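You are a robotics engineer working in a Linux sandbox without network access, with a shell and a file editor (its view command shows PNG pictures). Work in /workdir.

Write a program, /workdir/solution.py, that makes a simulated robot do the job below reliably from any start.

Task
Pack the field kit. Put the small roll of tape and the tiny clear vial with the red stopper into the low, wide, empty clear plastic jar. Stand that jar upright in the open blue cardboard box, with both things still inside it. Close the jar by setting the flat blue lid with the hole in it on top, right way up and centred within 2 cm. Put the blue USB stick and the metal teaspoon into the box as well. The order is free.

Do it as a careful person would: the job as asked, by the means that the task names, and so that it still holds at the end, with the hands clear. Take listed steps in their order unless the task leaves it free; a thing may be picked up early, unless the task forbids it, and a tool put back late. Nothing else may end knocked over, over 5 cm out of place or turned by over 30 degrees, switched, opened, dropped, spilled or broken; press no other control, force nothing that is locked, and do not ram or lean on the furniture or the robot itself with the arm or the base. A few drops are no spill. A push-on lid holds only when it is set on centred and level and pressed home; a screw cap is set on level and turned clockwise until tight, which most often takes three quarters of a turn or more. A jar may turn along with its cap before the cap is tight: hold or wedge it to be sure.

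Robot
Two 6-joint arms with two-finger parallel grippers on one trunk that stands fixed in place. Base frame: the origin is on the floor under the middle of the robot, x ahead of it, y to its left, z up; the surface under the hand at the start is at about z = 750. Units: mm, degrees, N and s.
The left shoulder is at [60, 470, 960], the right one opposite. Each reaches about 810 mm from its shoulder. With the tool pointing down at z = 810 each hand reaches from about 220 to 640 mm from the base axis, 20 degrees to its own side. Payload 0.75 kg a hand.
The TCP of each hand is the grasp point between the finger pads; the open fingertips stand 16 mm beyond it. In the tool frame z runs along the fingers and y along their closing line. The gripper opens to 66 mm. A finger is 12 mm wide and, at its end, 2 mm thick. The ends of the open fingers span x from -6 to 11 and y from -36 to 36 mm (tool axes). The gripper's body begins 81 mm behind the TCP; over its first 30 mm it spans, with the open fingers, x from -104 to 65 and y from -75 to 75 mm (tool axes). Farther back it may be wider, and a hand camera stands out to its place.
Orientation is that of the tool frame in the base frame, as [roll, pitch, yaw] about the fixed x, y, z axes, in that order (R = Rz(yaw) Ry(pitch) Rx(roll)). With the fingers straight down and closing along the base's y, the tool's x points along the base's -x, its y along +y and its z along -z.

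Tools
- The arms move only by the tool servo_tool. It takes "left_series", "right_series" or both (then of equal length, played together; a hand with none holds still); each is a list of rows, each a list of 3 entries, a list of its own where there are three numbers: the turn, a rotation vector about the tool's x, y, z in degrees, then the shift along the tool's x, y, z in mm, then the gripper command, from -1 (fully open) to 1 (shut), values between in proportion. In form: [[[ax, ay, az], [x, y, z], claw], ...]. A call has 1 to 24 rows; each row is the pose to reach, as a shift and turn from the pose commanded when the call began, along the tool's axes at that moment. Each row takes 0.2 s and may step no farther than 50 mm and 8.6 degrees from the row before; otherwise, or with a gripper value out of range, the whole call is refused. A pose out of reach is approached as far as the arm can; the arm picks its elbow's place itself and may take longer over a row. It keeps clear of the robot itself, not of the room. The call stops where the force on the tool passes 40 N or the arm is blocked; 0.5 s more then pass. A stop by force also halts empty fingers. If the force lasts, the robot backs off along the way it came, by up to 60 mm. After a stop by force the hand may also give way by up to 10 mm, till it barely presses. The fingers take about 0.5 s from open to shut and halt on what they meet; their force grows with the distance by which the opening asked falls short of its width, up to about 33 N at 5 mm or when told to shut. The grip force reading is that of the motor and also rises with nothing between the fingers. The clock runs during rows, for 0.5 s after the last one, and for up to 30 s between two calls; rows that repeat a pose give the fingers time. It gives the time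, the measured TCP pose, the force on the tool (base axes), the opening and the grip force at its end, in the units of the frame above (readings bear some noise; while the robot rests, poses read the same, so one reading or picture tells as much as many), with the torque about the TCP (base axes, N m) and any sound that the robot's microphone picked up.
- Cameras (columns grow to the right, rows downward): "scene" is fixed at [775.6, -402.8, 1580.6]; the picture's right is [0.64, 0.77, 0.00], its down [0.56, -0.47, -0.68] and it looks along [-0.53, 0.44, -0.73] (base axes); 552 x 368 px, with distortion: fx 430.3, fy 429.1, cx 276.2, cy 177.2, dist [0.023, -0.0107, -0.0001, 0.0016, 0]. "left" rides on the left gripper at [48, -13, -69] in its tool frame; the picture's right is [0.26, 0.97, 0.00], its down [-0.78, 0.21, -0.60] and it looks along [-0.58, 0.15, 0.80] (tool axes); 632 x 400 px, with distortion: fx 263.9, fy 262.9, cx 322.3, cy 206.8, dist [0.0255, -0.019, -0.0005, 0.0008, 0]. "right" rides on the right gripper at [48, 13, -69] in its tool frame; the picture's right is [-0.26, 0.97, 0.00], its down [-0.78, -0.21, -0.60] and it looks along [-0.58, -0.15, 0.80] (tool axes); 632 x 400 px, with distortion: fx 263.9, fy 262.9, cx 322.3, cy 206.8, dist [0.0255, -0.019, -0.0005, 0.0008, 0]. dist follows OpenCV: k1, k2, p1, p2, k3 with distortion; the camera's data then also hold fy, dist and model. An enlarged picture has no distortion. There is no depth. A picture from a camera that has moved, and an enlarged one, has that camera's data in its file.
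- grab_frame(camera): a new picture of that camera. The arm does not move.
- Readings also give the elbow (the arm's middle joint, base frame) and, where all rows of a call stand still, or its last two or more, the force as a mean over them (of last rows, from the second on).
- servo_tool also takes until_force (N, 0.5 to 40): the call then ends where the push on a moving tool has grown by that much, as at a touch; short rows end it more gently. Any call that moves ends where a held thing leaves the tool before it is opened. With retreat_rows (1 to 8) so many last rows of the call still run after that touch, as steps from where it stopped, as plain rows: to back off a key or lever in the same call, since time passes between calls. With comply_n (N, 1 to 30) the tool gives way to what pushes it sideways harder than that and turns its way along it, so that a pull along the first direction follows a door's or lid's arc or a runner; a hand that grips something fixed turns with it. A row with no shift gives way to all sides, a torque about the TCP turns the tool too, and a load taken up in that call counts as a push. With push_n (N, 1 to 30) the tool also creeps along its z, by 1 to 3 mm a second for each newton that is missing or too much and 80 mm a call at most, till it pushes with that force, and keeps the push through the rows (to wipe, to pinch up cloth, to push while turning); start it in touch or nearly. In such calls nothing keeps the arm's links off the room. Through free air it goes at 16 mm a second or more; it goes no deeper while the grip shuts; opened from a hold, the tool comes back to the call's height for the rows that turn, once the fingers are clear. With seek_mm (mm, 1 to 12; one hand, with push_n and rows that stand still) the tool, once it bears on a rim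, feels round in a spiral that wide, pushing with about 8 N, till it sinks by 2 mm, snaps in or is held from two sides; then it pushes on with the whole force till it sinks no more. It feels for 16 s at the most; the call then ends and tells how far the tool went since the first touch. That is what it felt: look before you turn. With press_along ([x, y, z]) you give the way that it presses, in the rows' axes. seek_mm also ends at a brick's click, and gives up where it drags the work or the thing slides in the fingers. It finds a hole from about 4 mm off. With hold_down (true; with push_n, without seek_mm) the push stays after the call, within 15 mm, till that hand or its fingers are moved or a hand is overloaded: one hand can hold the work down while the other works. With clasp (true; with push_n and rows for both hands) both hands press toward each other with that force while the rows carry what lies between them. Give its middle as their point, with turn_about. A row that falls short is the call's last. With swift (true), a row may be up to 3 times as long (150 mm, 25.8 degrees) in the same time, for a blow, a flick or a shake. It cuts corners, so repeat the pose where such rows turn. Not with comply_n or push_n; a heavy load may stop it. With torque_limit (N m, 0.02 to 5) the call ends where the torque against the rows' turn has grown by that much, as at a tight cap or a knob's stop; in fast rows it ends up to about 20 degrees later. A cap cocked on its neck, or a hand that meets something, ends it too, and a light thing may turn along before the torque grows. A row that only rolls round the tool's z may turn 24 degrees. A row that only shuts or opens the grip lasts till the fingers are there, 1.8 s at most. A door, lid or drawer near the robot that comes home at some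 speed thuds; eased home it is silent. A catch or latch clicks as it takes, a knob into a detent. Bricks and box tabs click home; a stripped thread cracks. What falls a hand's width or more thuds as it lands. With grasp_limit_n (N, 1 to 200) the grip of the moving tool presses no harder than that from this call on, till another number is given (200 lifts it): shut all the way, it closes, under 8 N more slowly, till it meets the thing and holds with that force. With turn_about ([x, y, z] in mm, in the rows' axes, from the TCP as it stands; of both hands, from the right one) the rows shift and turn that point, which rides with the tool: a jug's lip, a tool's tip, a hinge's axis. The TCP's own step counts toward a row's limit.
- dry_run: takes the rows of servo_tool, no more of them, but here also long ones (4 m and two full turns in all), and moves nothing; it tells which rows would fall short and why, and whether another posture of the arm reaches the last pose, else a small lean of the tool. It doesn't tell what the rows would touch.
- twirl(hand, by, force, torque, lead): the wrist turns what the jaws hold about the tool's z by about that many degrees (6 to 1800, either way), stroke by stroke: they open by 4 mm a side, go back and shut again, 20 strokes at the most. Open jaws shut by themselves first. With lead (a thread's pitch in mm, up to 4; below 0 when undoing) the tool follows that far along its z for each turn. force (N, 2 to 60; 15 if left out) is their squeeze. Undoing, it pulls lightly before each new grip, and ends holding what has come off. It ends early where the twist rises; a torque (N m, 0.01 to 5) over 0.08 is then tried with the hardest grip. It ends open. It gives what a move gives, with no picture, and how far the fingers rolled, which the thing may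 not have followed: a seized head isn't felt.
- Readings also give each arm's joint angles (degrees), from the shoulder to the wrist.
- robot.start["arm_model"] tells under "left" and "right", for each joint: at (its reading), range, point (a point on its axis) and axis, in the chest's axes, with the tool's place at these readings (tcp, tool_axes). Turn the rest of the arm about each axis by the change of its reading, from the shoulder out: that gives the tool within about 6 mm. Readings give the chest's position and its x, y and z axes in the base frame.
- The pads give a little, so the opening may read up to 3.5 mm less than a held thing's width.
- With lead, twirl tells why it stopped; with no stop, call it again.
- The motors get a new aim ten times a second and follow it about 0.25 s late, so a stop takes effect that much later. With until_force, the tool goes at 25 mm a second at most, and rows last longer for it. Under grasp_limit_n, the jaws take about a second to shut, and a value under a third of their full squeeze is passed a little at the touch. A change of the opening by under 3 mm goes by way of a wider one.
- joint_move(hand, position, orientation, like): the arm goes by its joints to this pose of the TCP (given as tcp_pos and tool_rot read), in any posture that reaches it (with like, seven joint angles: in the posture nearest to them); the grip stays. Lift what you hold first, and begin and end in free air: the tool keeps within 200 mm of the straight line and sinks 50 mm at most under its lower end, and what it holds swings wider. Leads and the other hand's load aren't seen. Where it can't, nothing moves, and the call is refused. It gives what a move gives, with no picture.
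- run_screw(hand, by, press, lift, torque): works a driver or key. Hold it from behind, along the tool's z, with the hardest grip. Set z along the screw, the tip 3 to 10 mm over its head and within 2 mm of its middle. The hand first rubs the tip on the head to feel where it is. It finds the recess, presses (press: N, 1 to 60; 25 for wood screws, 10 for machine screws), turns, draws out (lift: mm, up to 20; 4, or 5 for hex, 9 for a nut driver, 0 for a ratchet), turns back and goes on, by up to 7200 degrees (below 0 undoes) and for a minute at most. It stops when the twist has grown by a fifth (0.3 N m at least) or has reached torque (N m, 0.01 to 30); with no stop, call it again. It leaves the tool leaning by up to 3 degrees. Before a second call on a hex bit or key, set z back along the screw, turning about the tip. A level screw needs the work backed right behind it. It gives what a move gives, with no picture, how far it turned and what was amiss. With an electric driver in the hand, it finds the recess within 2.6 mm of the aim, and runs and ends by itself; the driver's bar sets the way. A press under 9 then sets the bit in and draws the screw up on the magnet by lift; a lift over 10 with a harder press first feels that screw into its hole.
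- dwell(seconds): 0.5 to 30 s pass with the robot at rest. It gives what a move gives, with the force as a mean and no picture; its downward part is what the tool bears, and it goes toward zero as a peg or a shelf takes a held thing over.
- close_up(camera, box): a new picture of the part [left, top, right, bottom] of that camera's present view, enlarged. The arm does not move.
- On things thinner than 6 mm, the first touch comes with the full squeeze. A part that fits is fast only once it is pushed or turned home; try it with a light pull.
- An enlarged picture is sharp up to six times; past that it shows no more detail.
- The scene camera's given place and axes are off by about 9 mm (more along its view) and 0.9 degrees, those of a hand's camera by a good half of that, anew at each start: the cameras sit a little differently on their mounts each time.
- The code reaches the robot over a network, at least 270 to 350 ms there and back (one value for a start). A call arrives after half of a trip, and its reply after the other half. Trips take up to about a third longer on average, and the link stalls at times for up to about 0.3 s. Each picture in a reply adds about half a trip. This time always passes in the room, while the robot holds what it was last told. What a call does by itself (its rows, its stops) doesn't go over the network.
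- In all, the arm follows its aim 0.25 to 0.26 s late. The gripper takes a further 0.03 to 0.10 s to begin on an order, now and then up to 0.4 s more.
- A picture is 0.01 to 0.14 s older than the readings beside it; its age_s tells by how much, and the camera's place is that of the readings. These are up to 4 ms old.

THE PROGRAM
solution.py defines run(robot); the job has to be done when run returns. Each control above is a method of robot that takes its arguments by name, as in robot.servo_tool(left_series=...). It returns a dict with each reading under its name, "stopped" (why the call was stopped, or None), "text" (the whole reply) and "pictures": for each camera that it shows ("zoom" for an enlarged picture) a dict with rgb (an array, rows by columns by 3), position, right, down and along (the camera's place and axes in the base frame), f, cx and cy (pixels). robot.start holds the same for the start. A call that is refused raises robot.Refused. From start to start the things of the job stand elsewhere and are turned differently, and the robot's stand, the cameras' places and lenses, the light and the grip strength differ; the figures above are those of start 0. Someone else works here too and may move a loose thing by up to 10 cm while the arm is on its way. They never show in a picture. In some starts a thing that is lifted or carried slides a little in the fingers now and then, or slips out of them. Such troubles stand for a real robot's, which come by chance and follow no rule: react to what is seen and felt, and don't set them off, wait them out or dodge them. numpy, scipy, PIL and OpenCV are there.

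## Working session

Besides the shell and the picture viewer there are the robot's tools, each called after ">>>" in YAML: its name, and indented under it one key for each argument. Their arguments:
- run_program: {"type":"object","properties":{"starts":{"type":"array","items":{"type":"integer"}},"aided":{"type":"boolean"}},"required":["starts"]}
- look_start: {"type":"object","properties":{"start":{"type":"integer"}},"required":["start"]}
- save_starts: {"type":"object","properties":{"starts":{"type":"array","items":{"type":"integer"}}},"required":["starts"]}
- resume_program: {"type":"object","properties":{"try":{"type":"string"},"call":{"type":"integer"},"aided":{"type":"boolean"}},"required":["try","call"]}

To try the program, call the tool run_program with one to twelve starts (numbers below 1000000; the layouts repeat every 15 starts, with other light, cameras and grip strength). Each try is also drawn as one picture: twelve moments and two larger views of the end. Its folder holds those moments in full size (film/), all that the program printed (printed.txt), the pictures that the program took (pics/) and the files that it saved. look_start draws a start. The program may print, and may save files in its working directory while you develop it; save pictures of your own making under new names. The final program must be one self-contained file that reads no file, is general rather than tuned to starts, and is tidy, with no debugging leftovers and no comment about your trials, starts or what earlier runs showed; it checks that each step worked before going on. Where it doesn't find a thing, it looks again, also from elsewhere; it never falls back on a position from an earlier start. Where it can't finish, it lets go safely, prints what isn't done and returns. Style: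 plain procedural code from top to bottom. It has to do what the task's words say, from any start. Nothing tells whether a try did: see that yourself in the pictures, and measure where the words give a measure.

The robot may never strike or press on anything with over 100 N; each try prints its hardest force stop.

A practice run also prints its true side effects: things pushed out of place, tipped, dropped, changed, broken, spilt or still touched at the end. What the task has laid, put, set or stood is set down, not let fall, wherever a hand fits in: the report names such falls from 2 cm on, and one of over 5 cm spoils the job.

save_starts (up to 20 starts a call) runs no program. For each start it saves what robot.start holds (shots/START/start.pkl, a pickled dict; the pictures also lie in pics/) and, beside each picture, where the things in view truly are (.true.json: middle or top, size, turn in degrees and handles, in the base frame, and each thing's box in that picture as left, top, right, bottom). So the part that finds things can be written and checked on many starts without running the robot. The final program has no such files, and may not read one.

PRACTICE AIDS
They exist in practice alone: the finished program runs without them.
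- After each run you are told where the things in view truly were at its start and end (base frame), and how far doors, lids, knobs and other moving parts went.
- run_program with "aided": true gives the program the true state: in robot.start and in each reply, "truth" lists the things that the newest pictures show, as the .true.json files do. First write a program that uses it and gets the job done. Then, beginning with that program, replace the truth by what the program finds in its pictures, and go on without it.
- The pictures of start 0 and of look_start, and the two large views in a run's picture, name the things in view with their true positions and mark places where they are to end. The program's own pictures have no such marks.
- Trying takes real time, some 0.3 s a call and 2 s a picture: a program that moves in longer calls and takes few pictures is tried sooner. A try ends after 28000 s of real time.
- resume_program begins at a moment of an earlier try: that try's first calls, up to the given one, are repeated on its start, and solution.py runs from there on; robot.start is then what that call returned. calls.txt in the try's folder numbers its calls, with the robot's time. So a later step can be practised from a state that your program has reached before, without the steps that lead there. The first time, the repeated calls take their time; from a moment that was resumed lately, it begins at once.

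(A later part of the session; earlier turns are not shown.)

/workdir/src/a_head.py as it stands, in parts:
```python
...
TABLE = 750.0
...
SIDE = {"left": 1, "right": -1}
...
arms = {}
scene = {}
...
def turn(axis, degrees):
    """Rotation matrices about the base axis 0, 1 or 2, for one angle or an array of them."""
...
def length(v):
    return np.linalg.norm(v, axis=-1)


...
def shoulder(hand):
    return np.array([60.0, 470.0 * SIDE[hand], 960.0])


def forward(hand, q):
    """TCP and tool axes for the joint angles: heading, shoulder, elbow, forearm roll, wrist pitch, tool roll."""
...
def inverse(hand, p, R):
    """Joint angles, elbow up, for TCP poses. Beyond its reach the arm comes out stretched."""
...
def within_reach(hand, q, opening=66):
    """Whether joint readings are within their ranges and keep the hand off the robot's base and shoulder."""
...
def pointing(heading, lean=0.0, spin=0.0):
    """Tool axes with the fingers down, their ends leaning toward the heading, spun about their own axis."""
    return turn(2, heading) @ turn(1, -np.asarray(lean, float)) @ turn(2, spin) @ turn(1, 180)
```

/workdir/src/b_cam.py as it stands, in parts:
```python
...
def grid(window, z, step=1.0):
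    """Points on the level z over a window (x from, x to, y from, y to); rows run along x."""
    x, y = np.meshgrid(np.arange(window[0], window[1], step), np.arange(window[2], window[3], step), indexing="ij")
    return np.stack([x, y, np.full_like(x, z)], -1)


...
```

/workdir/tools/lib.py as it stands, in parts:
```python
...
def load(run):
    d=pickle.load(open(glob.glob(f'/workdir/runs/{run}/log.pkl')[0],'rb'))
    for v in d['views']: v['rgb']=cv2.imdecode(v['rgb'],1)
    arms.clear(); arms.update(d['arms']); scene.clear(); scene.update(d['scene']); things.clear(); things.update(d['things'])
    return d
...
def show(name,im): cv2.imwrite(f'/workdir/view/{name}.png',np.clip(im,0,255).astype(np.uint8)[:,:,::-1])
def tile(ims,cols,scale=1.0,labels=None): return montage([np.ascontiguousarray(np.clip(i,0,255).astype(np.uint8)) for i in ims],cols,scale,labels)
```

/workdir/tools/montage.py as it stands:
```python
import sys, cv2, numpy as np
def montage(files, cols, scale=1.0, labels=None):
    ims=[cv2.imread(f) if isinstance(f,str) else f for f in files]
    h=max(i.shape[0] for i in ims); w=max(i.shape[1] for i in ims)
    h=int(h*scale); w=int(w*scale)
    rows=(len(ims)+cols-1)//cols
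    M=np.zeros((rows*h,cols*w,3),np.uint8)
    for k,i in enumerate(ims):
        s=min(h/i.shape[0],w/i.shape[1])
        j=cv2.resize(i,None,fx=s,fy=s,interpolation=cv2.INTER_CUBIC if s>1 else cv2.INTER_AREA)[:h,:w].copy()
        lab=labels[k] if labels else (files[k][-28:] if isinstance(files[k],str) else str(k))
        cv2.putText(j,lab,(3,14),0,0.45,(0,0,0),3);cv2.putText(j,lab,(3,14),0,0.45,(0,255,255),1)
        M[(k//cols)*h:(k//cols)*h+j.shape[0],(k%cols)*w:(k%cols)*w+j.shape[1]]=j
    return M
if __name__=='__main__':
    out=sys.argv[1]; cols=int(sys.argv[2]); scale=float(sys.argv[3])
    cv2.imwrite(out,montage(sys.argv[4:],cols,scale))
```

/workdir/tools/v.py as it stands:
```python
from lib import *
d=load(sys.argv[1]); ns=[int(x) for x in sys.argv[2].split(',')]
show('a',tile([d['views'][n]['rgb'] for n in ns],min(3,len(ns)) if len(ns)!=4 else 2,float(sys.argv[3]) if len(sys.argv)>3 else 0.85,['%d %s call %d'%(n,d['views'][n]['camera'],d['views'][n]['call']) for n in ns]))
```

```bash
cd /workdir; cat src/i_steps.py src/y_begin.py src/z_run.py; cat tools/dbg_tail.py tools/trace.py tools/lib.py tools/data.py tools/ed.py
```

```text
# ---------------------------------------------------------------- picking up and setting down

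def held_pose(hand):
    """The place and turn of the thing in a hand."""
    (p, R), grip = where(hand), arms[hand]["held"]["grip"]
    spin = R @ grip[1].T
    yaw = np.degrees(np.arctan2(spin[1, 0] - spin[0, 1], spin[0, 0] + spin[1, 1]))
    return p - spin @ grip[0], yaw


def grip_on(hand, at, yaw):
    """The tool's present pose in the frame of a thing."""
    p, R = where(hand)
    return turn(2, -yaw) @ (p - at), turn(2, -yaw) @ R


def still_holds(hand):
    return arms[hand]["width"] > max(1.0, 0.4 * GRIPS[arms[hand]["held"]["name"]][2])


def lower(robot, hand, p, R):
    """Goes straight down to a pose in stages, taking fresh aim at each. False if something is in the way."""
    height = where(hand)[0][2] - p[2]
    move(robot, hand, p + height * UP, R, within=1.5)
    for stage in (50, 30, 10):
        if height > stage + 8 and move(robot, hand, p + stage * UP, R, speed=12, within=1.0 if stage == 10 else 3) > 8:
            return False
    return move(robot, hand, p, R, speed=5, touching=True) < 8


def draw_back(robot, hand):
    """Takes the empty fingers straight up, clear of all things, and opens them wide."""
    rise(robot, hand, CLEAR, speed=12)
    set_fingers(robot, hand, 66)


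def has_moved(name, match, at, yaw):
    return length(match["at"] - at) > 12 or not is_round(name) and abs(wrap(match["yaw"] - yaw)) > 15


def reach_for(robot, name, hand, grip, yaw):
    """Brings the open fingers around a thing, looking at it from above and from close by. True if they get there."""
    thing = things[name]
    at, (over, R) = thing["at"], carrying(grip, thing["at"], yaw)
    p = viewpoint(at, R, 100)
    make_way(robot, hand)
    travel(robot, hand, p if can_reach(hand, p, R) else over + (CLEAR - CARRY) * UP, R)
    if not look_around(robot, hand, name) or has_moved(name, thing, at, yaw):
        return False
    at, yaw = thing["at"], yaw if is_round(name) else thing["yaw"]
    make_way(robot, hand)
    travel(robot, hand, *carrying(grip, at, yaw))
    set_fingers(robot, hand, GRIPS[name][3], grasp_limit_n=20)
    if not lower(robot, hand, *holding(grip, at + (GRIPS[name][1] + 18) * UP, yaw)):
        return False
    match = sighted(name, [whitened(photo(robot, hand))], at, 8, [at[2]])
    if match and not has_moved(name, match, at, yaw):
        at = match["at"]
    elif not thing.get("doubted"):
        # It may just have been moved. If the next look from above still shows it here, that is trusted.
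        thing["doubted"] = True
        return False
    return lower(robot, hand, *holding(grip, at, yaw))


def reach_askew(robot, name, hand, grip, yaw):
    """Brings the open fingers around a tilted thing, along its own axis. True if they get there."""
    at, tilt = things[name]["at"], things[name]["tilt"]
    p, R = holding(tilted(grip, tilt), at, yaw)
    near = p + turn(2, yaw) @ turn(1, tilt) @ UP * (GRIPS[name][1] + 12)
    forget(name)
    make_way(robot, hand)
    travel(robot, hand, near + (CLEAR - TABLE) * UP, R)
    set_fingers(robot, hand, GRIPS[name][3], grasp_limit_n=20)
    return lower(robot, hand, near, R) and move(robot, hand, p, R, speed=5, touching=True) < 8


def pick_up(robot, name, hand, grip, yaw):
    """Grips a thing and lifts it. False, with the hand open and clear again, if the fingers miss it."""
    askew = things[name]["tilt"]
    if (reach_askew if askew else reach_for)(robot, name, hand, grip, yaw):
        arms[hand]["held"] = {"name": name, "grip": grip}
        if set_fingers(robot, hand, 0) < GRIPS[name][2] + 6 and still_holds(hand):
            set_by_hand.discard(name)
            fallen.discard(name)
            if askew:
                rise(robot, hand, CLEAR + 15, speed=15)
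            else:
                move(robot, hand, *carrying(grip, *held_pose(hand)), speed=15)
            return True
        arms[hand]["held"] = None
        forget(name)
        set_fingers(robot, hand, max(GRIPS[name][3], arms[hand]["width"] + 8))
    draw_back(robot, hand)
    return False


def check_grip(robot, hand):
    """Corrects the grip if the hand's camera shows that the thing has slid along the pads."""
    name, (at, yaw), R = arms[hand]["held"]["name"], held_pose(hand), where(hand)[1]
    match = sighted(name, [whitened(photo(robot, hand), masked=name != "vial")], at, 12, [at[2]])
    if match and not has_moved(name, match, at, yaw):
        along = np.cross(R[:, 1], UP)
        slide = (match["at"] - at) @ along
        arms[hand]["held"]["grip"] = grip_on(hand, at + along * slide * (abs(slide) > 2.5 or name == "lid"), yaw)


def check_jar(robot, hand):
    """Measures the jar under a hand, from beside it where the held thing hides it. False if it isn't seen."""
    at, (start, tool) = things["jar"]["at"], where(hand)
    match = arms[hand]["held"]["name"] != "lid" and sighted("jar", [whitened(photo(robot, hand))], at, 12)
    tools = turn(2, [0, 30, -30, 60, -60, 90, -90, 130, -130]) @ tool
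    sides = [(p, R) for p, R in zip(at + 50 * UP - tools @ [18, 110 * SIDE[hand], 70], tools)
             if can_go(hand, arms[hand]["q"], p, R, arms[hand]["width"])]
    for p, R in sorted(sides, key=lambda side: side[0][0] < 220)[:3:2]:
        if not match and still_holds(hand):
            move(robot, hand, p, R, speed=25)
            match = sighted("jar", [whitened(photo(robot, hand))], at, 30)
            if still_holds(hand):
                move(robot, hand, start, tool, speed=25)
    if match:
        record("jar", match)
    return bool(match)


def best_end(hand, goals):
    """The place and turn among the goals to which the hand best takes what it holds, or None."""
    name, grip = arms[hand]["held"]["name"], arms[hand]["held"]["grip"]
    ends = [end[1:] for end in best_poses(name, hand, grip, goals, GRIPS[name][2] + 4)]
    return next((end for end in ends if can_go(hand, arms[hand]["q"], *carrying(grip, *end), GRIPS[name][2])), None)


def let_go(robot, hand):
    """Opens the fingers no wider than needed and draws them up and away."""
    name, (at, yaw) = arms[hand]["held"]["name"], held_pose(hand)
    things.setdefault(name, {}).update(at=at, yaw=yaw, tilt=0)
    arms[hand]["held"] = None
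    set_fingers(robot, hand, arms[hand]["width"] + (12 if name in ("jar", "lid") else 6))
    draw_back(robot, hand)


def set_down(robot, hand, end):
    """Lowers the held thing to a pose and lets it go there. If something is in the way, lifts it again."""
    grip = arms[hand]["held"]["grip"]
    if lower(robot, hand, *holding(grip, *end)) and still_holds(hand):
        set_by_hand.add(arms[hand]["held"]["name"])
        let_go(robot, hand)
        return True
    move(robot, hand, *carrying(grip, *end), speed=12)
    return False


def take_home(robot, hand):
    """Carries the held thing to its container, following that if it is moved. True once the thing is set down."""
    name = arms[hand]["held"]["name"]
    for _ in range(4):
        end = best_end(hand, goal_poses(name))
        if end is None or not still_holds(hand):
            return False
        move(robot, hand, *carrying(arms[hand]["held"]["grip"], *end), speed=25)
        box, home = things["box"]["at"], things[HOME[name]]["at"]
        seen = still_holds(hand) and (HOME[name] == "box" or check_jar(robot, hand))
        if not (still_holds(hand) and check_box(robot)):
            return False
        if length(things["box"]["at"] - box) > 0:
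            continue
        if not seen and not things["jar"].get("doubted"):
            # It is looked for with an empty hand. If that still shows it here, that is trusted.
            things["jar"]["doubted"] = True
            return False
        shift = things[HOME[name]]["at"] - home
        if length(shift) < 8:
            check_grip(robot, hand)
            if set_down(robot, hand, (end[0] + shift, end[1])):
                return True
    return False


def put_aside(robot, hand):
    """Sets the held thing down on a free spot of the table, or else where it is. Notes it if it has slipped away."""
    name = arms[hand]["held"]["name"]
    for _ in range(3):
        end = best_end(hand, relay_poses(name))
        if end is None or not still_holds(hand):
            break
        move(robot, hand, *carrying(arms[hand]["held"]["grip"], *end), speed=25)
        if still_holds(hand) and set_down(robot, hand, end):
            return
    if still_holds(hand):
        at, yaw = held_pose(hand)
        lower(robot, hand, *holding(arms[hand]["held"]["grip"], at * [1, 1, 0] + TABLE * UP, yaw))
    let_go(robot, hand)
    forget(name)
    fallen.add(name)


def check_place(robot, hand, name):
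    """Looks where a thing that has been set down now is."""
    R = where(hand)[1]
    p = viewpoint(things[name]["at"], R, 110)
    if can_reach(hand, p, R):
        travel(robot, hand, p, R)
    look_around(robot, hand, name)


def pack(robot, name, attempt):
    """One attempt to get a thing into its container, by way of the table if it lies askew or no one hand can do it."""
    if name in fallen:
        search_askew(robot, name)
    if not all(other in things or search(robot, other) for other in ("box", HOME[name], name)) or is_packed(name):
        return
    option = not things[name]["tilt"] and plan(name, goal_poses(name))
    direct = option and option[0] < 60 + 30 * attempt
    option = option if direct else plan(name, relay_poses(name))
    if not option and not is_home(name):
        forget(name)
    if not option or not pick_up(robot, name, *option[1:]):
        return
    hand = option[1]
    if direct and take_home(robot, hand):
        check_place(robot, hand, name)
        return
    put_aside(robot, hand)
    if direct and HOME[name] == "jar" and name not in fallen:
        check_place(robot, hand, "jar")


def begin(robot):
    """Takes in the start, parks both arms and maps the cloth."""
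    view = as_given(robot.start["pictures"]["scene"])
    scene.update(view=view, p=view["p"], R=view["R"], error=np.zeros(6), pairs=[])
    scene["casts"] = {camera: colour_cast(picture) for camera, picture in robot.start["pictures"].items()}
    for hand in SIDE:
        lag = np.array([[-0.17, 0.1, -0.17, -0.1, -0.25, -0.2], [0.17, 2.2, 0.8, 0.1, 0.35, 0.2]])
        arms[hand] = {"error": np.zeros(17), "tips": None, "lag": lag, "claw": -1.0, "held": None}
    note(robot.start)
    for hand, arm in arms.items():
        view, (p, R) = as_given(robot.start["pictures"][hand]), arm["read"]
        arm["mount"] = (view["p"] - p) @ R, R.T @ view["R"]
    for hand in SIDE:
        go_by_joints(robot, hand, *parking_pose(hand))
    note(robot.dwell(seconds=1.0))
    map_cloth(robot)


def next_thing(attempts):
    """The first thing that is still to be packed and can be, or None. The lid waits for what goes into the jar."""
    for name, home in HOME.items():
        ready = home == "box" or is_home("jar") and (name != "lid" or is_home("tape") and is_home("vial"))
        if ready and not is_packed(name) and attempts[name] < 12 and not lost & {"box", name}:
            return name
    return None


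def pack_all(robot):
    for hand in SIDE:
        if not (calibrate(robot, hand) or calibrate(robot, hand)):
            print(f"The {hand} hand's camera could not be calibrated.")
            return
        park(robot, hand)
    for name, match in survey(robot, SHAPES).items():
        if match:
            record(name, match)
    attempts = dict.fromkeys(HOME, 0)
    while name := next_thing(attempts):
        attempts[name] += 1
        pack(robot, name, attempts[name])


def run(robot):
    try:
        begin(robot)
        pack_all(robot)
    except robot.Refused as refusal:
        print("The robot refused a call:", refusal)
    for hand, arm in arms.items():
        with contextlib.suppress(robot.Refused):
            if arm["held"]:
                put_aside(robot, hand)
            park(robot, hand)
    missing = [name for name in HOME if not is_packed(name)]
    print("Not packed: " + ", ".join(missing) if missing else "The kit is packed.")

# ================= development only =================
import pickle as _pickle, time as _time, copy as _copy
_LOG=[]; _VIEWS=[]; _TRUTH={}; _ROBOT=[None]
def _wrap_views():
    global corrected
    inner=corrected
    def logged(camera,picture):
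        v=inner(camera,picture)
        import inspect
        st=[f.function for f in inspect.stack()[1:7]]
        v["n"]=len(_VIEWS); _VIEWS.append(dict(v,call=_ROBOT[0].calls,n=len(_VIEWS),stack=st,truth=_copy.deepcopy(_TRUTH),tools={h:(where(h),arms[h]['width']) for h in arms},things=_copy.deepcopy(things),time=_TRUTH.get('_t')))
        return v
    corrected=logged
class _Spy:
    def __init__(s,r): s.r=r; s.start=r.start; s.Refused=r.Refused; s.calls=0; s._t(r.start)
    def _t(s,rep):
        if 'time_s' in rep: _TRUTH['_t']=rep['time_s']
        for t in rep.get('truth',[]) or []: _TRUTH[t['name']]=dict(t,at=s.calls)
    def __getattr__(s,n):
        f=getattr(s.r,n)
        def g(**kw):
            rep=f(**kw); s.calls+=1; s._t(rep)
            if rep.get('stopped'): print('!!',s.calls,rep['stopped'][:40]); _say('!! stopped',s.calls,n,rep['stopped'])
            for k in rep:
                if 'sound' in k or 'short' in k or 'hear' in k or 'reach' in k: print('!!',s.calls,k[:24],str(rep[k])[:40]); _say('!!',s.calls,k,rep[k])
            _LOG.append((n,{k:v for k,v in kw.items() if 'series' not in k},rep.get('text')))
            return rep
        return g
_run=run
def run(robot):
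    np.set_printoptions(precision=1,suppress=True,linewidth=200,floatmode='fixed')
    _wrap_views(); spy=_Spy(robot); _ROBOT[0]=spy
    try: _run(spy)
    finally:
        for v in _VIEWS: v['rgb']=cv2.imencode('.png',v['rgb'])[1]
        _pickle.dump(dict(views=_VIEWS,log=_LOG,arms=arms,scene=scene,things=things),open('log.pkl','wb'))

# ---- tracing (development only)
_DEPTH=[0]
_TRACE=open('trace.txt','w')
def _say(*a): print(' '*_DEPTH[0]+' '.join(str(x) for x in a),file=_TRACE,flush=True)
def _fmt(x):
    if isinstance(x,dict) and 'score' in x: return '%.2f %s y%.0f'%(x['score'],x['at'],x['yaw'])+(' t%.0f'%x['tilt'] if x['tilt'] else '')
    if isinstance(x,dict): return ' '.join('%s:%s'%(k,_fmt(v)) for k,v in x.items())
    if isinstance(x,tuple) and len(x)==4: return 'cost %.0f %s lean %.0f tip %.0f y%.0f'%(x[0],x[1],np.degrees(np.arcsin(-x[2][1][2,0])),np.degrees(np.arcsin(x[2][1][2,1])),x[3])
    if isinstance(x,tuple) and len(x)==2: return '%s y%.0f'%x
    return str(x)
def _trace(n,pre=False):
    f=globals()[n]
    def g(*a,**k):
        names=[x for x in a if isinstance(x,str)]
        import inspect
        quiet=n=='sighted' and inspect.stack()[1].function in('sighted_anywhere','<listcomp>')
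        if pre: print(n[0]+':'+''.join(names),end=' '); _say('>',n,*names,'call',_ROBOT[0].calls); _DEPTH[0]+=1
        try: r=f(*a,**k)
        finally:
            if pre: _DEPTH[0]-=1
        extra=''
        if n=='sighted':
            if r: extra='d%s'%(r['at']-a[2])
            extra+=' v%s'%a[1][0].get('n','')
        if n in('lower','let_go','pick_up'):
            h=[x for x in names if x in SIDE][0]; extra='w%.1f'%arms[h]['width']
            if n=='lower': extra+=' miss%s'%(where(h)[0]-a[2])
        if not quiet and not(pre and r is None): _say(n,*names,'=',_fmt(r),extra)
        return r
    globals()[n]=g
for _n in ('sighted','sighted_anywhere','plan','lower','let_go','calibrate','forget','pick_up','take_home','best_end'): _trace(_n)
for _n in ('pack','search','put_aside','search_askew'): _trace(_n,True)
_record=record
def record(name,match):
    if match['tilt']: _say('ASKEW',name,_fmt(match))
    _record(name,match)
import glob,pickle,json,sys,os
sys.path.insert(0,'/workdir/tools')
from montage import montage
for f in sorted(glob.glob('/workdir/src/[a-y]_*.py')): exec(compile(open(f).read(),f,'exec'))
np.set_printoptions(precision=1,suppress=True,linewidth=200,floatmode='fixed')
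def load(run):
    d=pickle.load(open(glob.glob(f'/workdir/runs/{run}/log.pkl')[0],'rb'))
    for v in d['views']: v['rgb']=cv2.imdecode(v['rgb'],1)
    arms.clear(); arms.update(d['arms']); scene.clear(); scene.update(d['scene']); things.clear(); things.update(d['things'])
    return d
def recal(v):
    if v['camera']=='scene': v['p'],v['R']=scene_camera(scene['error'])
    else: v['p'],v['R']=hand_camera(v['camera'],v['q'],arms[v['camera']]['error'])
    return v
def show(name,im): cv2.imwrite(f'/workdir/view/{name}.png',np.clip(im,0,255).astype(np.uint8)[:,:,::-1])
def tile(ims,cols,scale=1.0,labels=None): return montage([np.ascontiguousarray(np.clip(i,0,255).astype(np.uint8)) for i in ims],cols,scale,labels)
from bench import *
def vis(v,p,far=300):
    uv=project(v,p); return in_picture(v,uv,25) and not np.isnan(v['rgb'][int(uv[1]),int(uv[0]),0]) and length(p-v['p'])<far
def cases(name,pat='0[01][1789]_*',far=300,maxn=100):
    """hand views in which a thing stands, by the program's own later belief"""
    for run in sorted(glob.glob('../runs/'+pat)):
        r=run.split('/')[-1]
        if r[:3] in('009','010','001') or not os.path.exists(run+'/log.pkl'): continue
        d=prep(r); V=d['views']
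        for i,v in enumerate(V[:maxn]):
            if v['camera']=='scene' or v['width']<20: continue
            later=next((w['things'] for w in V[i:] if name in w['things']),None) if not v['things'] else v['things']
            if not later or name not in later: continue
            at=later[name]['at']; w=whitened(v)
            if vis(w,at+UP*SHAPES[name][0][4],far):
                things.clear(); things.update(later)
                yield r,v,w,at,later[name]['yaw']
def sub(f,a,b):
    s=open('/workdir/src/'+f).read(); assert s.count(a)==1,(f,a,s.count(a)); open('/workdir/src/'+f,'w').write(s.replace(a,b))
def between(f,a,b,new):
    s=open('/workdir/src/'+f).read(); i=s.index(a); j=s.index(b,i) if b else len(s); open('/workdir/src/'+f,'w').write(s[:i]+new+s[j:])
```

```bash
cd /workdir/tools; cat bench.py; head -30 ../runs/015_start46/trace.txt; python3 - <<'E'
from lib import *
d=load('015_start46')
for v in d['views'][:45]: print(v['n'],v['camera'],v['call'],v['stack'][:4])
print(scene['error'],scene['casts'])
for h in arms: print(arms[h]['error'])
E
```

```text
from lib import *
import time
NAMES={'box':'open kit box','jar':'collecting jar','tape':'tape roll','lid':'jar lid','stick':'usb stick','spoon':'teaspoon','vial':'small vial'}
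def true_pose(truth,name):
    t=truth.get(NAMES[name])
    if name=='vial' and not t and 'vial stopper' in truth:
        return np.array(truth['vial stopper']['centre'])-[0,21,5],90.
    if not t: return None
    at=np.array(t['centre'][:2]+[t['foot_top_z'][0]],float); yaw=t['yaw']
    if name=='vial':
        yaw=90.
        if 'vial stopper' in truth and truth['vial stopper']['at']==t['at']: yaw=bearing(np.array(truth['vial stopper']['centre'])-t['centre'])
        at[:2]+=4*np.array([np.cos(np.radians(yaw)),np.sin(np.radians(yaw))])
    if name=='spoon': at[2]=round(t['centre'][2]-7)
    return at,yaw
def prep(run):
    d=load(run)
    if 'casts' not in scene:
        scene['casts']={}
        for c in ('scene','left','right'):
            vs=[v for v in d['views'] if v['camera']==c]
            scene['casts'][c]=colour_cast(scene['view'] if c=='scene' else vs[0])
    for v in d['views']:
        recal(v)
        if v['camera']!='scene': v.setdefault('width',v['tools'][v['camera']][1])
    return d
def first_truth(d):
    T={}
    for v in d['views'][::-1]:
        if 'tag' not in v and not ({'put','look'}&set(v['stack'])) and v['n']<30: T.update(v['truth'])
    return T
def report(name,ms,tp,tol=22):
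    good=[m for m in ms if length((m['at']-tp[0])[:2])<tol]; bad=[m for m in ms if length((m['at']-tp[0])[:2])>=tol]
    s='%s '%name
    if good:
        g=good[0]; dy=wrap(g['yaw']-tp[1]) if name in('stick','spoon','vial') else (wrap(2*(g['yaw']-tp[1]))/2 if name=='box' else 0)
        s+='%.2f(%.0f,%.0f%s)'%(g['score'],*(g['at']-tp[0])[:2],',%.0f'%dy if dy else '')
    else: s+='MISS'
    s+='/%.2f'%(bad[0]['score'] if bad else 0)
    if bad and (not good or bad[0]['score']>good[0]['score']): s+='!!'
    return s
RUNS=sorted(f.split('/')[-1] for f in glob.glob('../runs/00[456]_*') if '004_start0' not in f)
if __name__=='__main__':
    names=sys.argv[1].split(',') if len(sys.argv)>1 else list(NAMES)
    for run in RUNS:
        d=prep(run); T=first_truth(d); t0=time.time()
        tiles=[whitened(v) for v in d['views'] if v['camera']=='scene' and 'map_cloth' in v['stack']]
        out=[]
        for name in names:
            tp=true_pose(T,name)
            if tp: out.append(report(name,matches(name,tiles,(120,760,-500,520),tp[0][2]),tp))
        print(run[4:],' '.join(out),'%.0fs'%(time.time()-t0),flush=True)
calibrate left = True 
calibrate right = True 
sighted_anywhere box = 0.95 [351.1  43.4 750.0] y4 
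sighted_anywhere jar = None 
sighted_anywhere tape = None 
sighted_anywhere lid = None 
sighted_anywhere vial = None 
sighted_anywhere stick = None 
sighted_anywhere spoon = 0.79 [759.2 235.5 750.0] y97 
> pack spoon call 74
 plan spoon = None 
 plan spoon = None 
 forget spoon = None 
> pack spoon call 74
 > search spoon call 74
  sighted_anywhere spoon = 0.73 [342.0 337.0 750.0] y142 
 search spoon = True 
 plan spoon = cost 1 left lean 0 tip 0 y142 
 sighted spoon = None  v42
 sighted spoon = None  v43
 sighted spoon = None  v44
 sighted spoon = None  v45
 forget spoon = None 
 pick_up spoon left = False w66.1
> pack spoon call 94
 > search spoon call 94
  sighted_anywhere spoon = 0.75 [753.2 306.2 750.0] y260 
 search spoon = True 
 plan spoon = None 
 plan spoon = None 
0 scene 4 ['enlarged', 'scene_tiles', 'map_cloth', 'begin']
1 scene 5 ['enlarged', 'scene_tiles', 'map_cloth', 'begin']
2 scene 6 ['enlarged', 'scene_tiles', 'map_cloth', 'begin']
3 scene 7 ['enlarged', 'scene_tiles', 'map_cloth', 'begin']
4 scene 8 ['enlarged', 'scene_tiles', 'map_cloth', 'begin']
5 scene 9 ['enlarged', 'scene_tiles', 'map_cloth', 'begin']
6 scene 10 ['enlarged', 'scene_tiles', 'map_cloth', 'begin']
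7 scene 11 ['enlarged', 'scene_tiles', 'map_cloth', 'begin']
8 left 13 ['photo', 'calibrate', 'g', 'pack_all']
9 left 15 ['photo', 'calibrate', 'g', 'pack_all']
10 left 19 ['photo', 'calibrate', 'g', 'pack_all']
11 left 22 ['photo', 'calibrate', 'g', 'pack_all']
12 left 25 ['photo', 'calibrate', 'g', 'pack_all']
13 left 27 ['photo', 'calibrate', 'g', 'pack_all']
14 left 31 ['photo', 'calibrate', 'g', 'pack_all']
15 left 34 ['photo', 'calibrate', 'g', 'pack_all']
16 left 36 ['photo', 'calibrate', 'g', 'pack_all']
17 left 39 ['photo', 'calibrate', 'g', 'pack_all']
18 left 42 ['photo', 'calibrate', 'g', 'pack_all']
19 right 46 ['photo', 'calibrate', 'g', 'pack_all']
20 right 48 ['photo', 'calibrate', 'g', 'pack_all']
21 right 52 ['photo', 'calibrate', 'g', 'pack_all']
22 right 55 ['photo', 'calibrate', 'g', 'pack_all']
23 right 58 ['photo', 'calibrate', 'g', 'pack_all']
24 right 60 ['photo', 'calibrate', 'g', 'pack_all']
25 right 64 ['photo', 'calibrate', 'g', 'pack_all']
26 scene 67 ['enlarged', 'scene_tiles', 'survey', 'pack_all']
27 scene 68 ['enlarged', 'scene_tiles', 'survey', 'pack_all']
28 scene 69 ['enlarged', 'scene_tiles', 'survey', 'pack_all']
29 scene 70 ['enlarged', 'scene_tiles', 'survey', 'pack_all']
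30 scene 71 ['enlarged', 'scene_tiles', 'survey', 'pack_all']
31 scene 72 ['enlarged', 'scene_tiles', 'survey', 'pack_all']
32 scene 73 ['enlarged', 'scene_tiles', 'survey', 'pack_all']
33 scene 74 ['enlarged', 'scene_tiles', 'survey', 'pack_all']
34 scene 75 ['enlarged', 'scene_tiles', 'survey', 'search']
35 scene 76 ['enlarged', 'scene_tiles', 'survey', 'search']
36 scene 77 ['enlarged', 'scene_tiles', 'survey', 'search']
37 scene 78 ['enlarged', 'scene_tiles', 'survey', 'search']
38 scene 79 ['enlarged', 'scene_tiles', 'survey', 'search']
39 scene 80 ['enlarged', 'scene_tiles', 'survey', 'search']
40 scene 81 ['enlarged', 'scene_tiles', 'survey', 'search']
41 scene 82 ['enlarged', 'scene_tiles', 'survey', 'search']
42 left 84 ['photo', 'look_around', 'reach_for', 'pick_up']
43 left 87 ['photo', 'views_of', 'look_around', 'reach_for']
44 left 90 ['photo', 'views_of', 'look_around', 'reach_for']
[ 0.9  1.9  3.1  0.8 -0.3  0.4] {'scene': array([1.0, 1.0, 1.0], dtype=float32), 'right': array([1.0, 1.0, 1.0], dtype=float32), 'left': array([1.0, 1.0, 0.9], dtype=float32)}
[-0.3 -0.4 -0.2  1.4  0.5 -0.4 -0.0  0.1 -1.9  0.2  0.2 -3.1  5.2  8.9 -0.2 -0.0  0.0]
[-0.4  0.2  0.2  1.9 -1.1 -5.7  0.0 -0.1  1.3  0.2 -0.3 -0.8  0.4  9.1 -0.2 -0.2 -0.1]
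```

```bash
cd /workdir/tools; python3 v.py 015_start46 26,27,28,29,30,31,32,33 0.8
```

```text
(no output)
```

View /workdir/view/a.png

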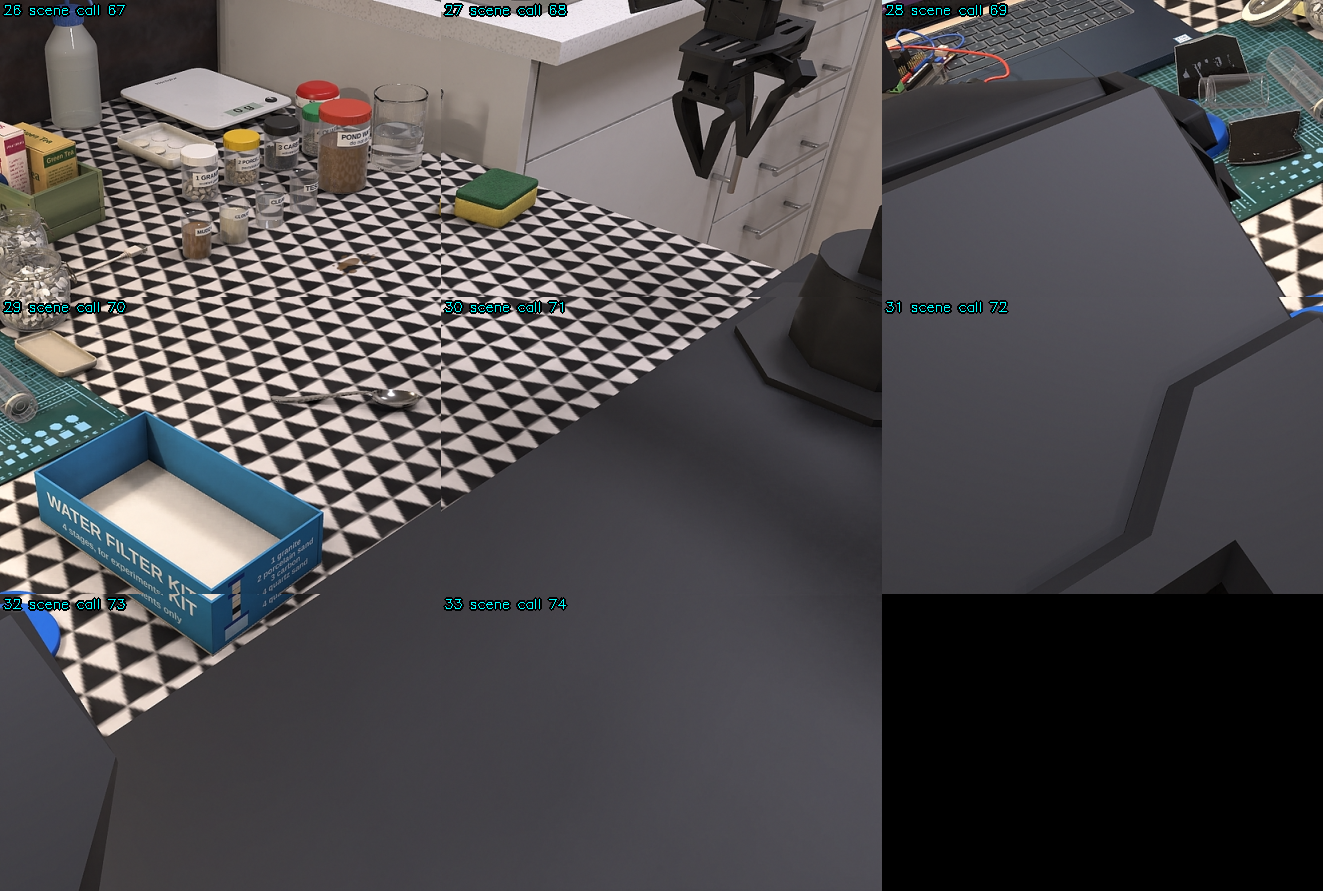

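```bash
cd /workdir/tools; python3 - <<'E'
from lib import *
import glob
for r in sorted(glob.glob('../runs/0*_start*')):
    try: d=pickle.load(open(r+'/log.pkl','rb'))
    except Exception as e: continue
    s=d['scene']; print(r.split('/')[-1], s['p'], s['R'][:,2]*100, len(s['triangles']), len(s['pairs']))
E
ls ../shots | tr '\n' ' '
```

```text
0 1 10 11 12 13 14 2 3 4 5 6 7 8 9 Traceback (most recent call last):
  File "<stdin>", line 6, in <module>
TypeError: list indices must be integers or slices, not str
```

>>> look_start:
  start: 46

```text
time_s: 0.0
left_tcp_pos: [316.5, 274.5, 1097.2]
left_tool_rot: [179.6, -0.4, 179.9]
left_force: [0.5, 0.1, -0.2]
left_moment: [0.05, 0.07, 0.01]
left_grip_width: 66.1
left_gripper_force: 0.1
left_joint angles: [37.4, -6.3, 0.0, 90.2, -0.1, 96.7, 37.2]
left_elbow: [79.3, 456.1, 1262.7]
right_tcp_pos: [354.2, -1.2, 985.3]
right_tool_rot: [-179.2, -0.4, -179.9]
right_force: [-1.8, -1.8, -0.8]
right_moment: [0.03, -0.03, -0.01]
right_grip_width: 66.3
right_gripper_force: 0.0
right_joint angles: [57.9, 49.2, 0.0, 26.6, 0.0, 105.2, 57.8]
right_elbow: [201.7, -245.4, 1112.1]
chest position: [0.0, -0.1, 959.8]
chest axes: [[1.0, -0.0002, 0.0], [0.0002, 1.0, 0.0], [0.0, 0.0, 1.0]]
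pictures: runs/016_start46/pics/000_scene.png, runs/016_start46/pics/000_right.png, runs/016_start46/pics/000_left.png
```

View /workdir/runs/016_start46/pics/000_scene.png

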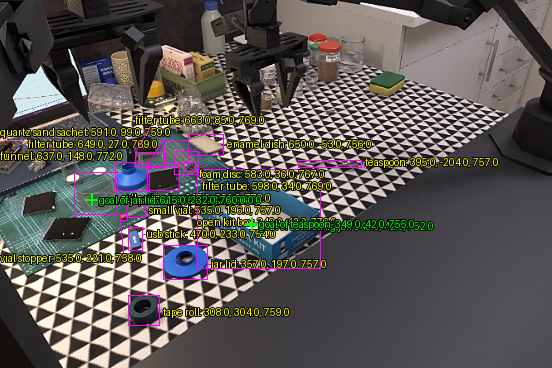

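```bash
cd /workdir/tools; python3 - <<'E'
from lib import *
import glob
for r in sorted(glob.glob('../runs/0*_start*')):
    fs=sorted(glob.glob(r+'/pics/000_scene.json'))
    try:
        d=pickle.load(open(r+'/log.pkl','rb')); s=d['scene']; print(r.split('/')[-1], int(r.split('start')[-1])%15, s['p'], s['R'][:,2]*100, len(s['triangles']), len(s['pairs']))
    except Exception as e: continue
for k in range(15):
    s=pickle.load(open(f'../shots/{k}/start.pkl','rb'))['pictures']['scene']; print(k,s['position'],s['along'],s['f'])
E
```

```text
004_start0 0 [ 775.6 -402.8 1580.6] [-52.5  43.8 -72.9] 371 14
004_start3 3 [ 658.0  692.2 1398.1] [-42.9 -66.7 -60.9] 245 13
005_start0 0 [ 775.6 -402.8 1580.6] [-52.5  43.8 -72.9] 371 14
005_start5 5 [ 762.0 -446.5 1573.3] [-54.0  40.9 -73.6] 355 13
006_start16 1 [ 979.0  290.6 1405.8] [-70.8 -25.7 -65.8] 376 5
006_start17 2 [ 919.6   52.4 1585.6] [-63.8  -2.3 -77.0] 350 5
006_start19 4 [ 727.7  343.1 1556.5] [-51.1 -30.2 -80.5] 335 5
006_start21 6 [ 887.8 -109.6 1611.7] [-63.0   8.2 -77.2] 382 5
006_start22 7 [ 947.4  387.4 1396.1] [-71.9 -34.6 -60.3] 345 5
006_start24 9 [ 901.5 -103.2 1595.6] [-64.1   8.0 -76.3] 363 5
006_start25 10 [ 736.5 -514.6 1409.8] [-49.0  57.0 -65.9] 343 5
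006_start26 11 [1019.8 -572.7 1737.7] [-54.5  48.3 -68.5] 416 3
006_start27 12 [ 833.8 -480.5 1311.2] [-60.4  55.9 -56.8] 402 5
006_start28 13 [ 356.4 -593.3 1508.2] [ -9.8  66.5 -74.1] 477 4
007_start30 0 [ 914.9  154.3 1558.1] [-61.9 -14.1 -77.3] 488 14
007_start31 1 [-169.2  437.6 1412.7] [ 56.8 -51.1 -64.5] 430 13
008_start32 2 [ 882.3  156.3 1605.4] [-60.5  -9.9 -79.0] 439 14
008_start33 3 [ 684.0 -327.9 1604.5] [-43.9  43.3 -78.7] 329 13
008_start34 4 [ 938.2  266.1 1406.4] [-73.4 -21.1 -64.6] 362 14
008_start35 5 [ 589.4 -695.4 1468.1] [-36.5  64.2 -67.5] 483 14
008_start36 6 [ 885.1 -553.4 1898.4] [-51.8  40.2 -75.5] 441 14
008_start37 7 [ 439.5 1056.6 1567.0] [-13.6 -81.1 -56.9] 473 14
011_start38 8 [1075.6   78.9 1341.1] [-81.4 -11.2 -56.9] 288 14
011_start39 9 [ 915.4 -443.2 1429.8] [-69.0  44.1 -57.4] 334 12
011_start40 10 [ 771.0  345.8 1484.2] [-52.7 -40.5 -74.7] 388 13
011_start41 11 [ 936.7 -149.1 1560.8] [-63.0  23.5 -74.0] 331 13
011_start42 12 [ 737.4  182.7 1591.6] [-48.2 -21.9 -84.8] 489 14
011_start43 13 [ 875.8 -280.1 1473.4] [-64.3  32.3 -69.4] 290 14
011_start44 14 [ 905.6  376.9 1378.0] [-68.2 -40.0 -61.2] 366 14
011_start47 2 [ 831.6  310.0 1598.1] [-56.7 -23.8 -78.9] 413 14
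011_start51 6 [ 560.5 -763.9 1358.2] [-31.5  77.2 -55.2] 445 14
012_start39 9 [ 915.4 -443.2 1429.8] [-69.0  44.1 -57.4] 334 12
012_start40 10 [ 771.0  345.8 1484.2] [-52.7 -40.5 -74.7] 387 14
012_start44 14 [ 905.6  376.9 1378.0] [-68.2 -40.0 -61.2] 366 14
013_start33 3 [ 684.0 -327.9 1604.5] [-43.9  43.3 -78.7] 328 13
013_start34 4 [ 938.2  266.1 1406.4] [-73.4 -21.1 -64.6] 362 14
013_start43 13 [ 875.8 -280.1 1473.4] [-64.3  32.3 -69.4] 289 14
014_start33 3 [ 684.0 -327.9 1604.5] [-43.9  43.3 -78.7] 329 13
014_start34 4 [ 938.2  266.1 1406.4] [-73.4 -21.1 -64.6] 362 14
014_start43 13 [ 875.8 -280.1 1473.4] [-64.3  32.3 -69.4] 290 14
015_start45 0 [ 854.0   13.7 1631.7] [-55.4  -1.2 -83.3] 478 14
015_start46 1 [-195.6  473.7 1339.5] [ 60.8 -55.5 -56.8] 365 12
015_start48 3 [-107.9  302.8 1613.9] [ 40.7 -29.6 -86.4] 456 14
015_start49 4 [ 786.3 -434.4 1367.3] [-57.7  54.4 -60.9] 310 14
015_start50 5 [ 960.6  178.5 1458.1] [-71.3 -21.9 -66.6] 373 14
015_start52 7 [-216.5  484.4 1914.9] [ 37.8 -38.2 -84.3] 486 13
015_start53 8 [ 684.2 -539.0 1471.9] [-36.9  56.7 -73.6] 477 13
015_start54 9 [ 327.4  705.7 1478.4] [ -5.8 -72.6 -68.5] 399 14
0 [ 775.6 -402.8 1580.6] [-0.5  0.4 -0.7] 430.3
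1 [ 912.2 -137.3 1524.0] [-0.7  0.2 -0.7] 472.9
2 [ 916.4  379.9 1482.8] [-0.7 -0.3 -0.7] 434.2
3 [ 658.0  692.2 1398.1] [-0.4 -0.7 -0.6] 447.5
4 [ 670.8 -252.6 1583.5] [-0.5  0.3 -0.8] 403.2
5 [ 762.0 -446.5 1573.3] [-0.5  0.4 -0.7] 463.0
6 [ 819.5 -189.2 1649.9] [-0.6  0.1 -0.8] 443.9
7 [ 971.7 -478.7 1807.0] [-0.6  0.4 -0.7] 507.4
8 [ 988.9  233.8 1399.6] [-0.7 -0.3 -0.6] 445.1
9 [1019.3  189.2 1443.7] [-0.8 -0.2 -0.6] 473.9
10 [ 849.3   85.9 1527.3] [-0.6 -0.1 -0.8] 400.4
11 [ 773.4 -505.3 1437.3] [-0.5  0.6 -0.6] 470.7
12 [ 714.1 -357.8 1540.4] [-0.5  0.4 -0.8] 369.4
13 [ 814.6  402.1 1415.5] [-0.6 -0.5 -0.7] 413.2
14 [ 871.7  446.1 1372.9] [-0.6 -0.5 -0.6] 438.8
```

```bash
cd /workdir/tools; python3 - <<'E'
from lib import *
ims=[];L=[]
for r in ['008_start35','011_start51','006_start28','008_start37','015_start54','015_start52','015_start48','007_start31','008_start36']:
    d=pickle.load(open(f'../runs/{r}/log.pkl','rb')); ims.append(d['scene']['view']['rgb']); L.append(r)
show('a',tile(ims,3,0.95,L))
import json
P=[]
for k in range(15):
    t=json.load(open(glob.glob(f'../shots/{k}/pics/*scene.true.json')[0]))
    t=t if isinstance(t,list) else t.get('things',t)
    for o in t:
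        if o['name'] in ('open kit box','collecting jar','tape roll','jar lid','usb stick','teaspoon','small vial'): P.append(o['centre'][:2])
P=np.array(P); print(P.min(0),P.max(0),len(P))
E
```

```text
[ 207.0 -360.0] [615.0 413.0] 102
```

View /workdir/view/a.png

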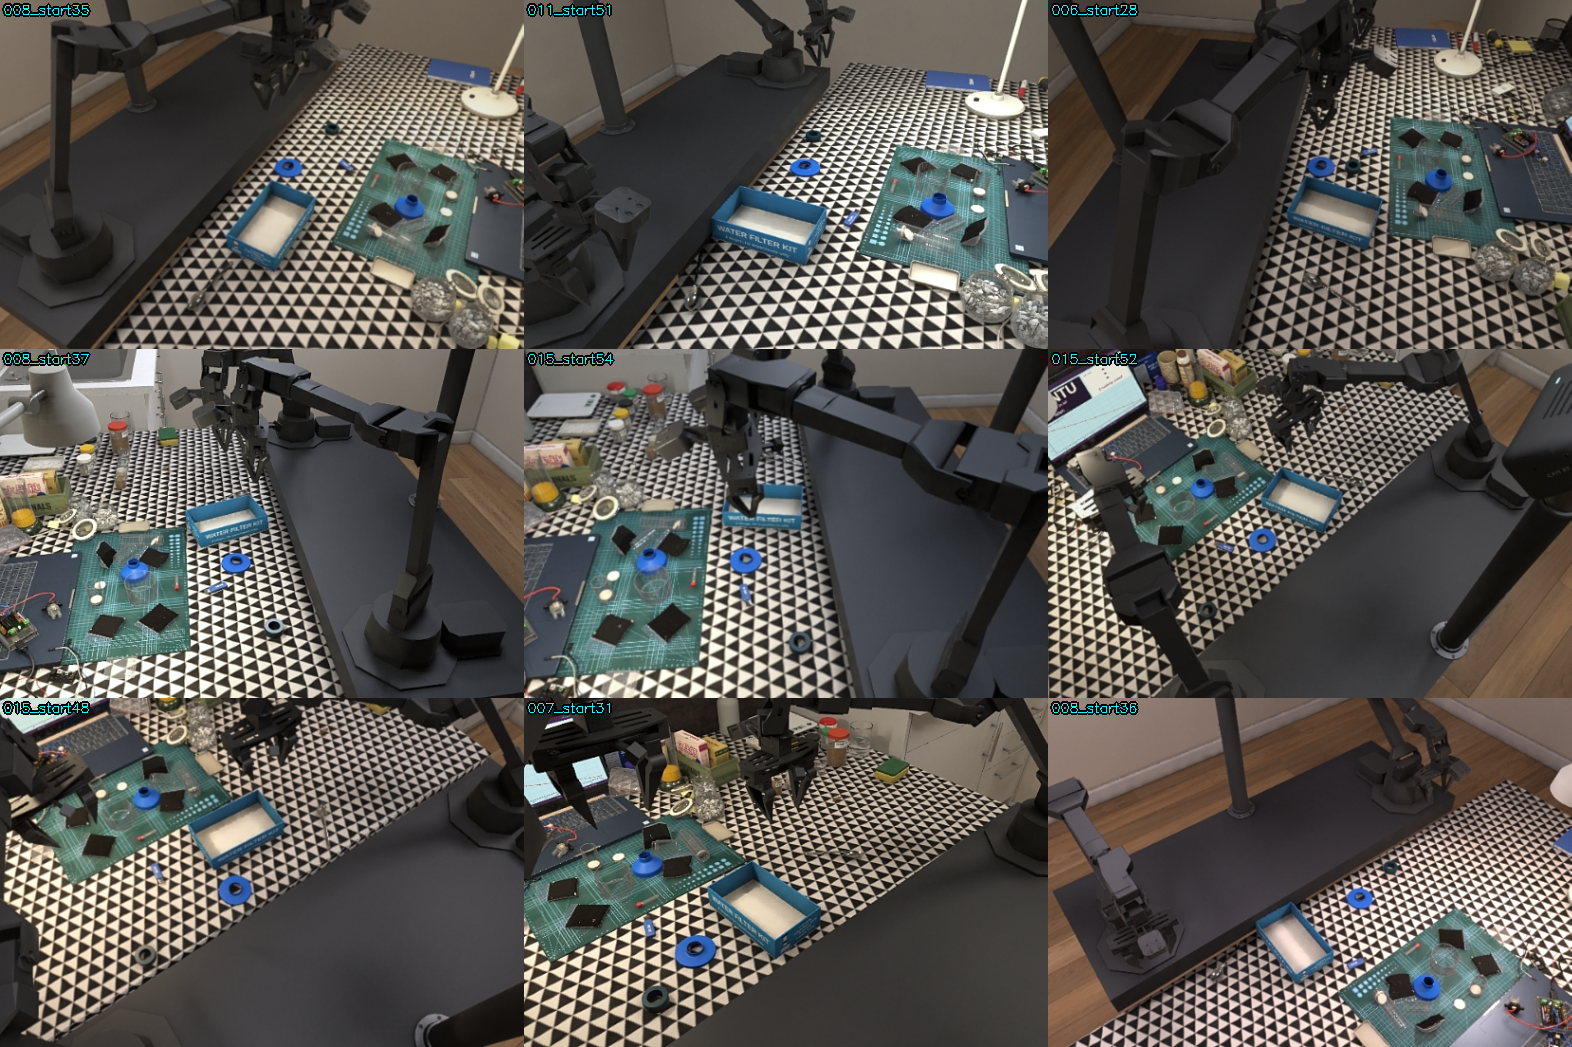

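```bash
cd /workdir/tools; cat > t40.py <<'E'
from lib import *
def arm_shadow(hand,q,cam,points):
    tcp,tool=forward(hand,q)
    elbow=shoulder(hand)+turn(2,q[0])@turn(1,q[1])@[60.,0,300]
    chain=[shoulder(hand),elbow,tcp-200*tool[:,2],tcp-60*tool[:,2]]
    balls=np.concatenate([np.linspace(a,b,9) for a,b in zip(chain,chain[1:])])-cam
    rays=(points-cam)/length(points-cam)[...,None]
    along=rays@balls.T
    return ((length(balls)**2-along**2<70**2)&(along>0)).any(-1)
if __name__=='__main__':
  pts=grid((220,640,-400,420),TABLE,20).reshape(-1,3)
  for r in ['015_start46','007_start31','015_start48','015_start52','008_start37','015_start54','006_start28','008_start35','011_start51','004_start3','015_start45']:
    d=pickle.load(open(f'../runs/{r}/log.pkl','rb')); cam=d['scene']['p']
    hand='left' if cam[1]>0 else 'right'
    print(r,cam)
    for z in (900,960,1060):
      out=[]
      for h in (0,30,60,90):
        for rad in (170,240,320):
            p=shoulder(hand)*[1,1,0]+turn(2,h*SIDE[hand])@[rad,0,z]
            q=inverse(hand,p,pointing(h*SIDE[hand]))
            out.append('%3.0f%s'%(100*arm_shadow(hand,q,cam,pts).mean(),' ' if within_reach(hand,q) else '!'))
        out.append('|')
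      print('  ',z,' '.join(out))
E
python3 t40.py
```

```text
015_start46 [-195.6  473.7 1339.5]
   900  25   15   12  |  41   16    9  |  40   16    7  |  32   16    5  |
   960  38   17   13  |  71   22   11  |  62   23    9  |  41   22    9  |
   1060  43   19   14  |  83   27   12  |  70   29   12  |  44   26   11  |
007_start31 [-169.2  437.6 1412.7]
   900  15    9    7  |  37   10    2  |  44   11    0  |  34   11    0  |
   960  14   11    7  |  47   18    5  |  63   20    2  |  46   19    1  |
   1060  15   13    8  |  48   24    6  |  68   28    5  |  50   25    5  |
015_start48 [-107.9  302.8 1613.9]
   900   0    0    0  |   0    0    0  |   1    0    0  |   5    0    0  |
   960   0    0    0  |   0    0    0  |   2    0    0  |  10    0    0  |
   1060   0    0    0  |   0    0    0  |   2    0    0  |  12    1    0  |
015_start52 [-216.5  484.4 1914.9]
   900   4    7    8  |   3    4    1  |   7    4    0  |  12    5    0  |
   960   6    8    8  |   3    4    2  |   7    6    1  |  14    8    0  |
   1060  10   10    9  |   4    5    3  |   8    7    2  |  15   10    2  |
008_start37 [ 439.5 1056.6 1567.0]
   900   2   17   37  |   0    5   14  |   0    0    0  |   0    0    0  |
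   960   1   18   45  |   0    5   19  |   0    0    0  |   0    0    0  |
   1060   0   14   40  |   0    3   32  |   0    0    0  |   0    0    0  |
015_start54 [ 327.4  705.7 1478.4]
   900   5   18   37  |   0    2    4  |   0    0    0  |   0    0    0  |
   960   6   26   53  |   0    5    8  |   0    0    0  |   0    0    0  |
   1060   6   52   87  |   0   13   29  |   0    0    0  |   0    0    0  |
006_start28 [ 356.4 -593.3 1508.2]
   900   2    8   19  |   0    0    0  |   0    0    0  |   0    0    0  |
   960   2   11   27  |   0    0    0  |   0    0    0  |   0    0    0  |
   1060   1   21   55  |   0    0    0  |   0    0    0  |   0    0    0  |
008_start35 [ 589.4 -695.4 1468.1]
   900   0    2   11  |   0    0    0  |   0    0    0  |   0    0    0  |
   960   0    1   11  |   0    0    0  |   0    0    0  |   0    0    0  |
   1060   0    0    7  |   0    0    0  |   0    0    0  |   0    0    0  |
011_start51 [ 560.5 -763.9 1358.2]
   900   0    3   18  |   0    0    0  |   0    0    0  |   0    0    0  |
   960   0    1   16  |   0    0    0  |   0    0    0  |   0    0    0  |
   1060   0    0    7  |   0    0    0  |   0    0    0  |   0    0    0  |
004_start3 [ 658.0  692.2 1398.1]
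   900   0    1    7  |   0    0    0  |   0    0    0  |   0    0    0  |
   960   0    0    5  |   0    0    0  |   0    0    0  |   0    0    0  |
   1060   0    0    0  |   0    0    0  |   0    0    0  |   0    0    0  |
015_start45 [ 854.0   13.7 1631.7]
   900   0    0    0  |   0    0    0  |   0    0    0  |   0    0    0  |
   960   0    0    0  |   0    0    0  |   0    0    0  |   0    0    0  |
   1060   0    0    0  |   0    0    0  |   0    0    0  |   0    0    0  |
```

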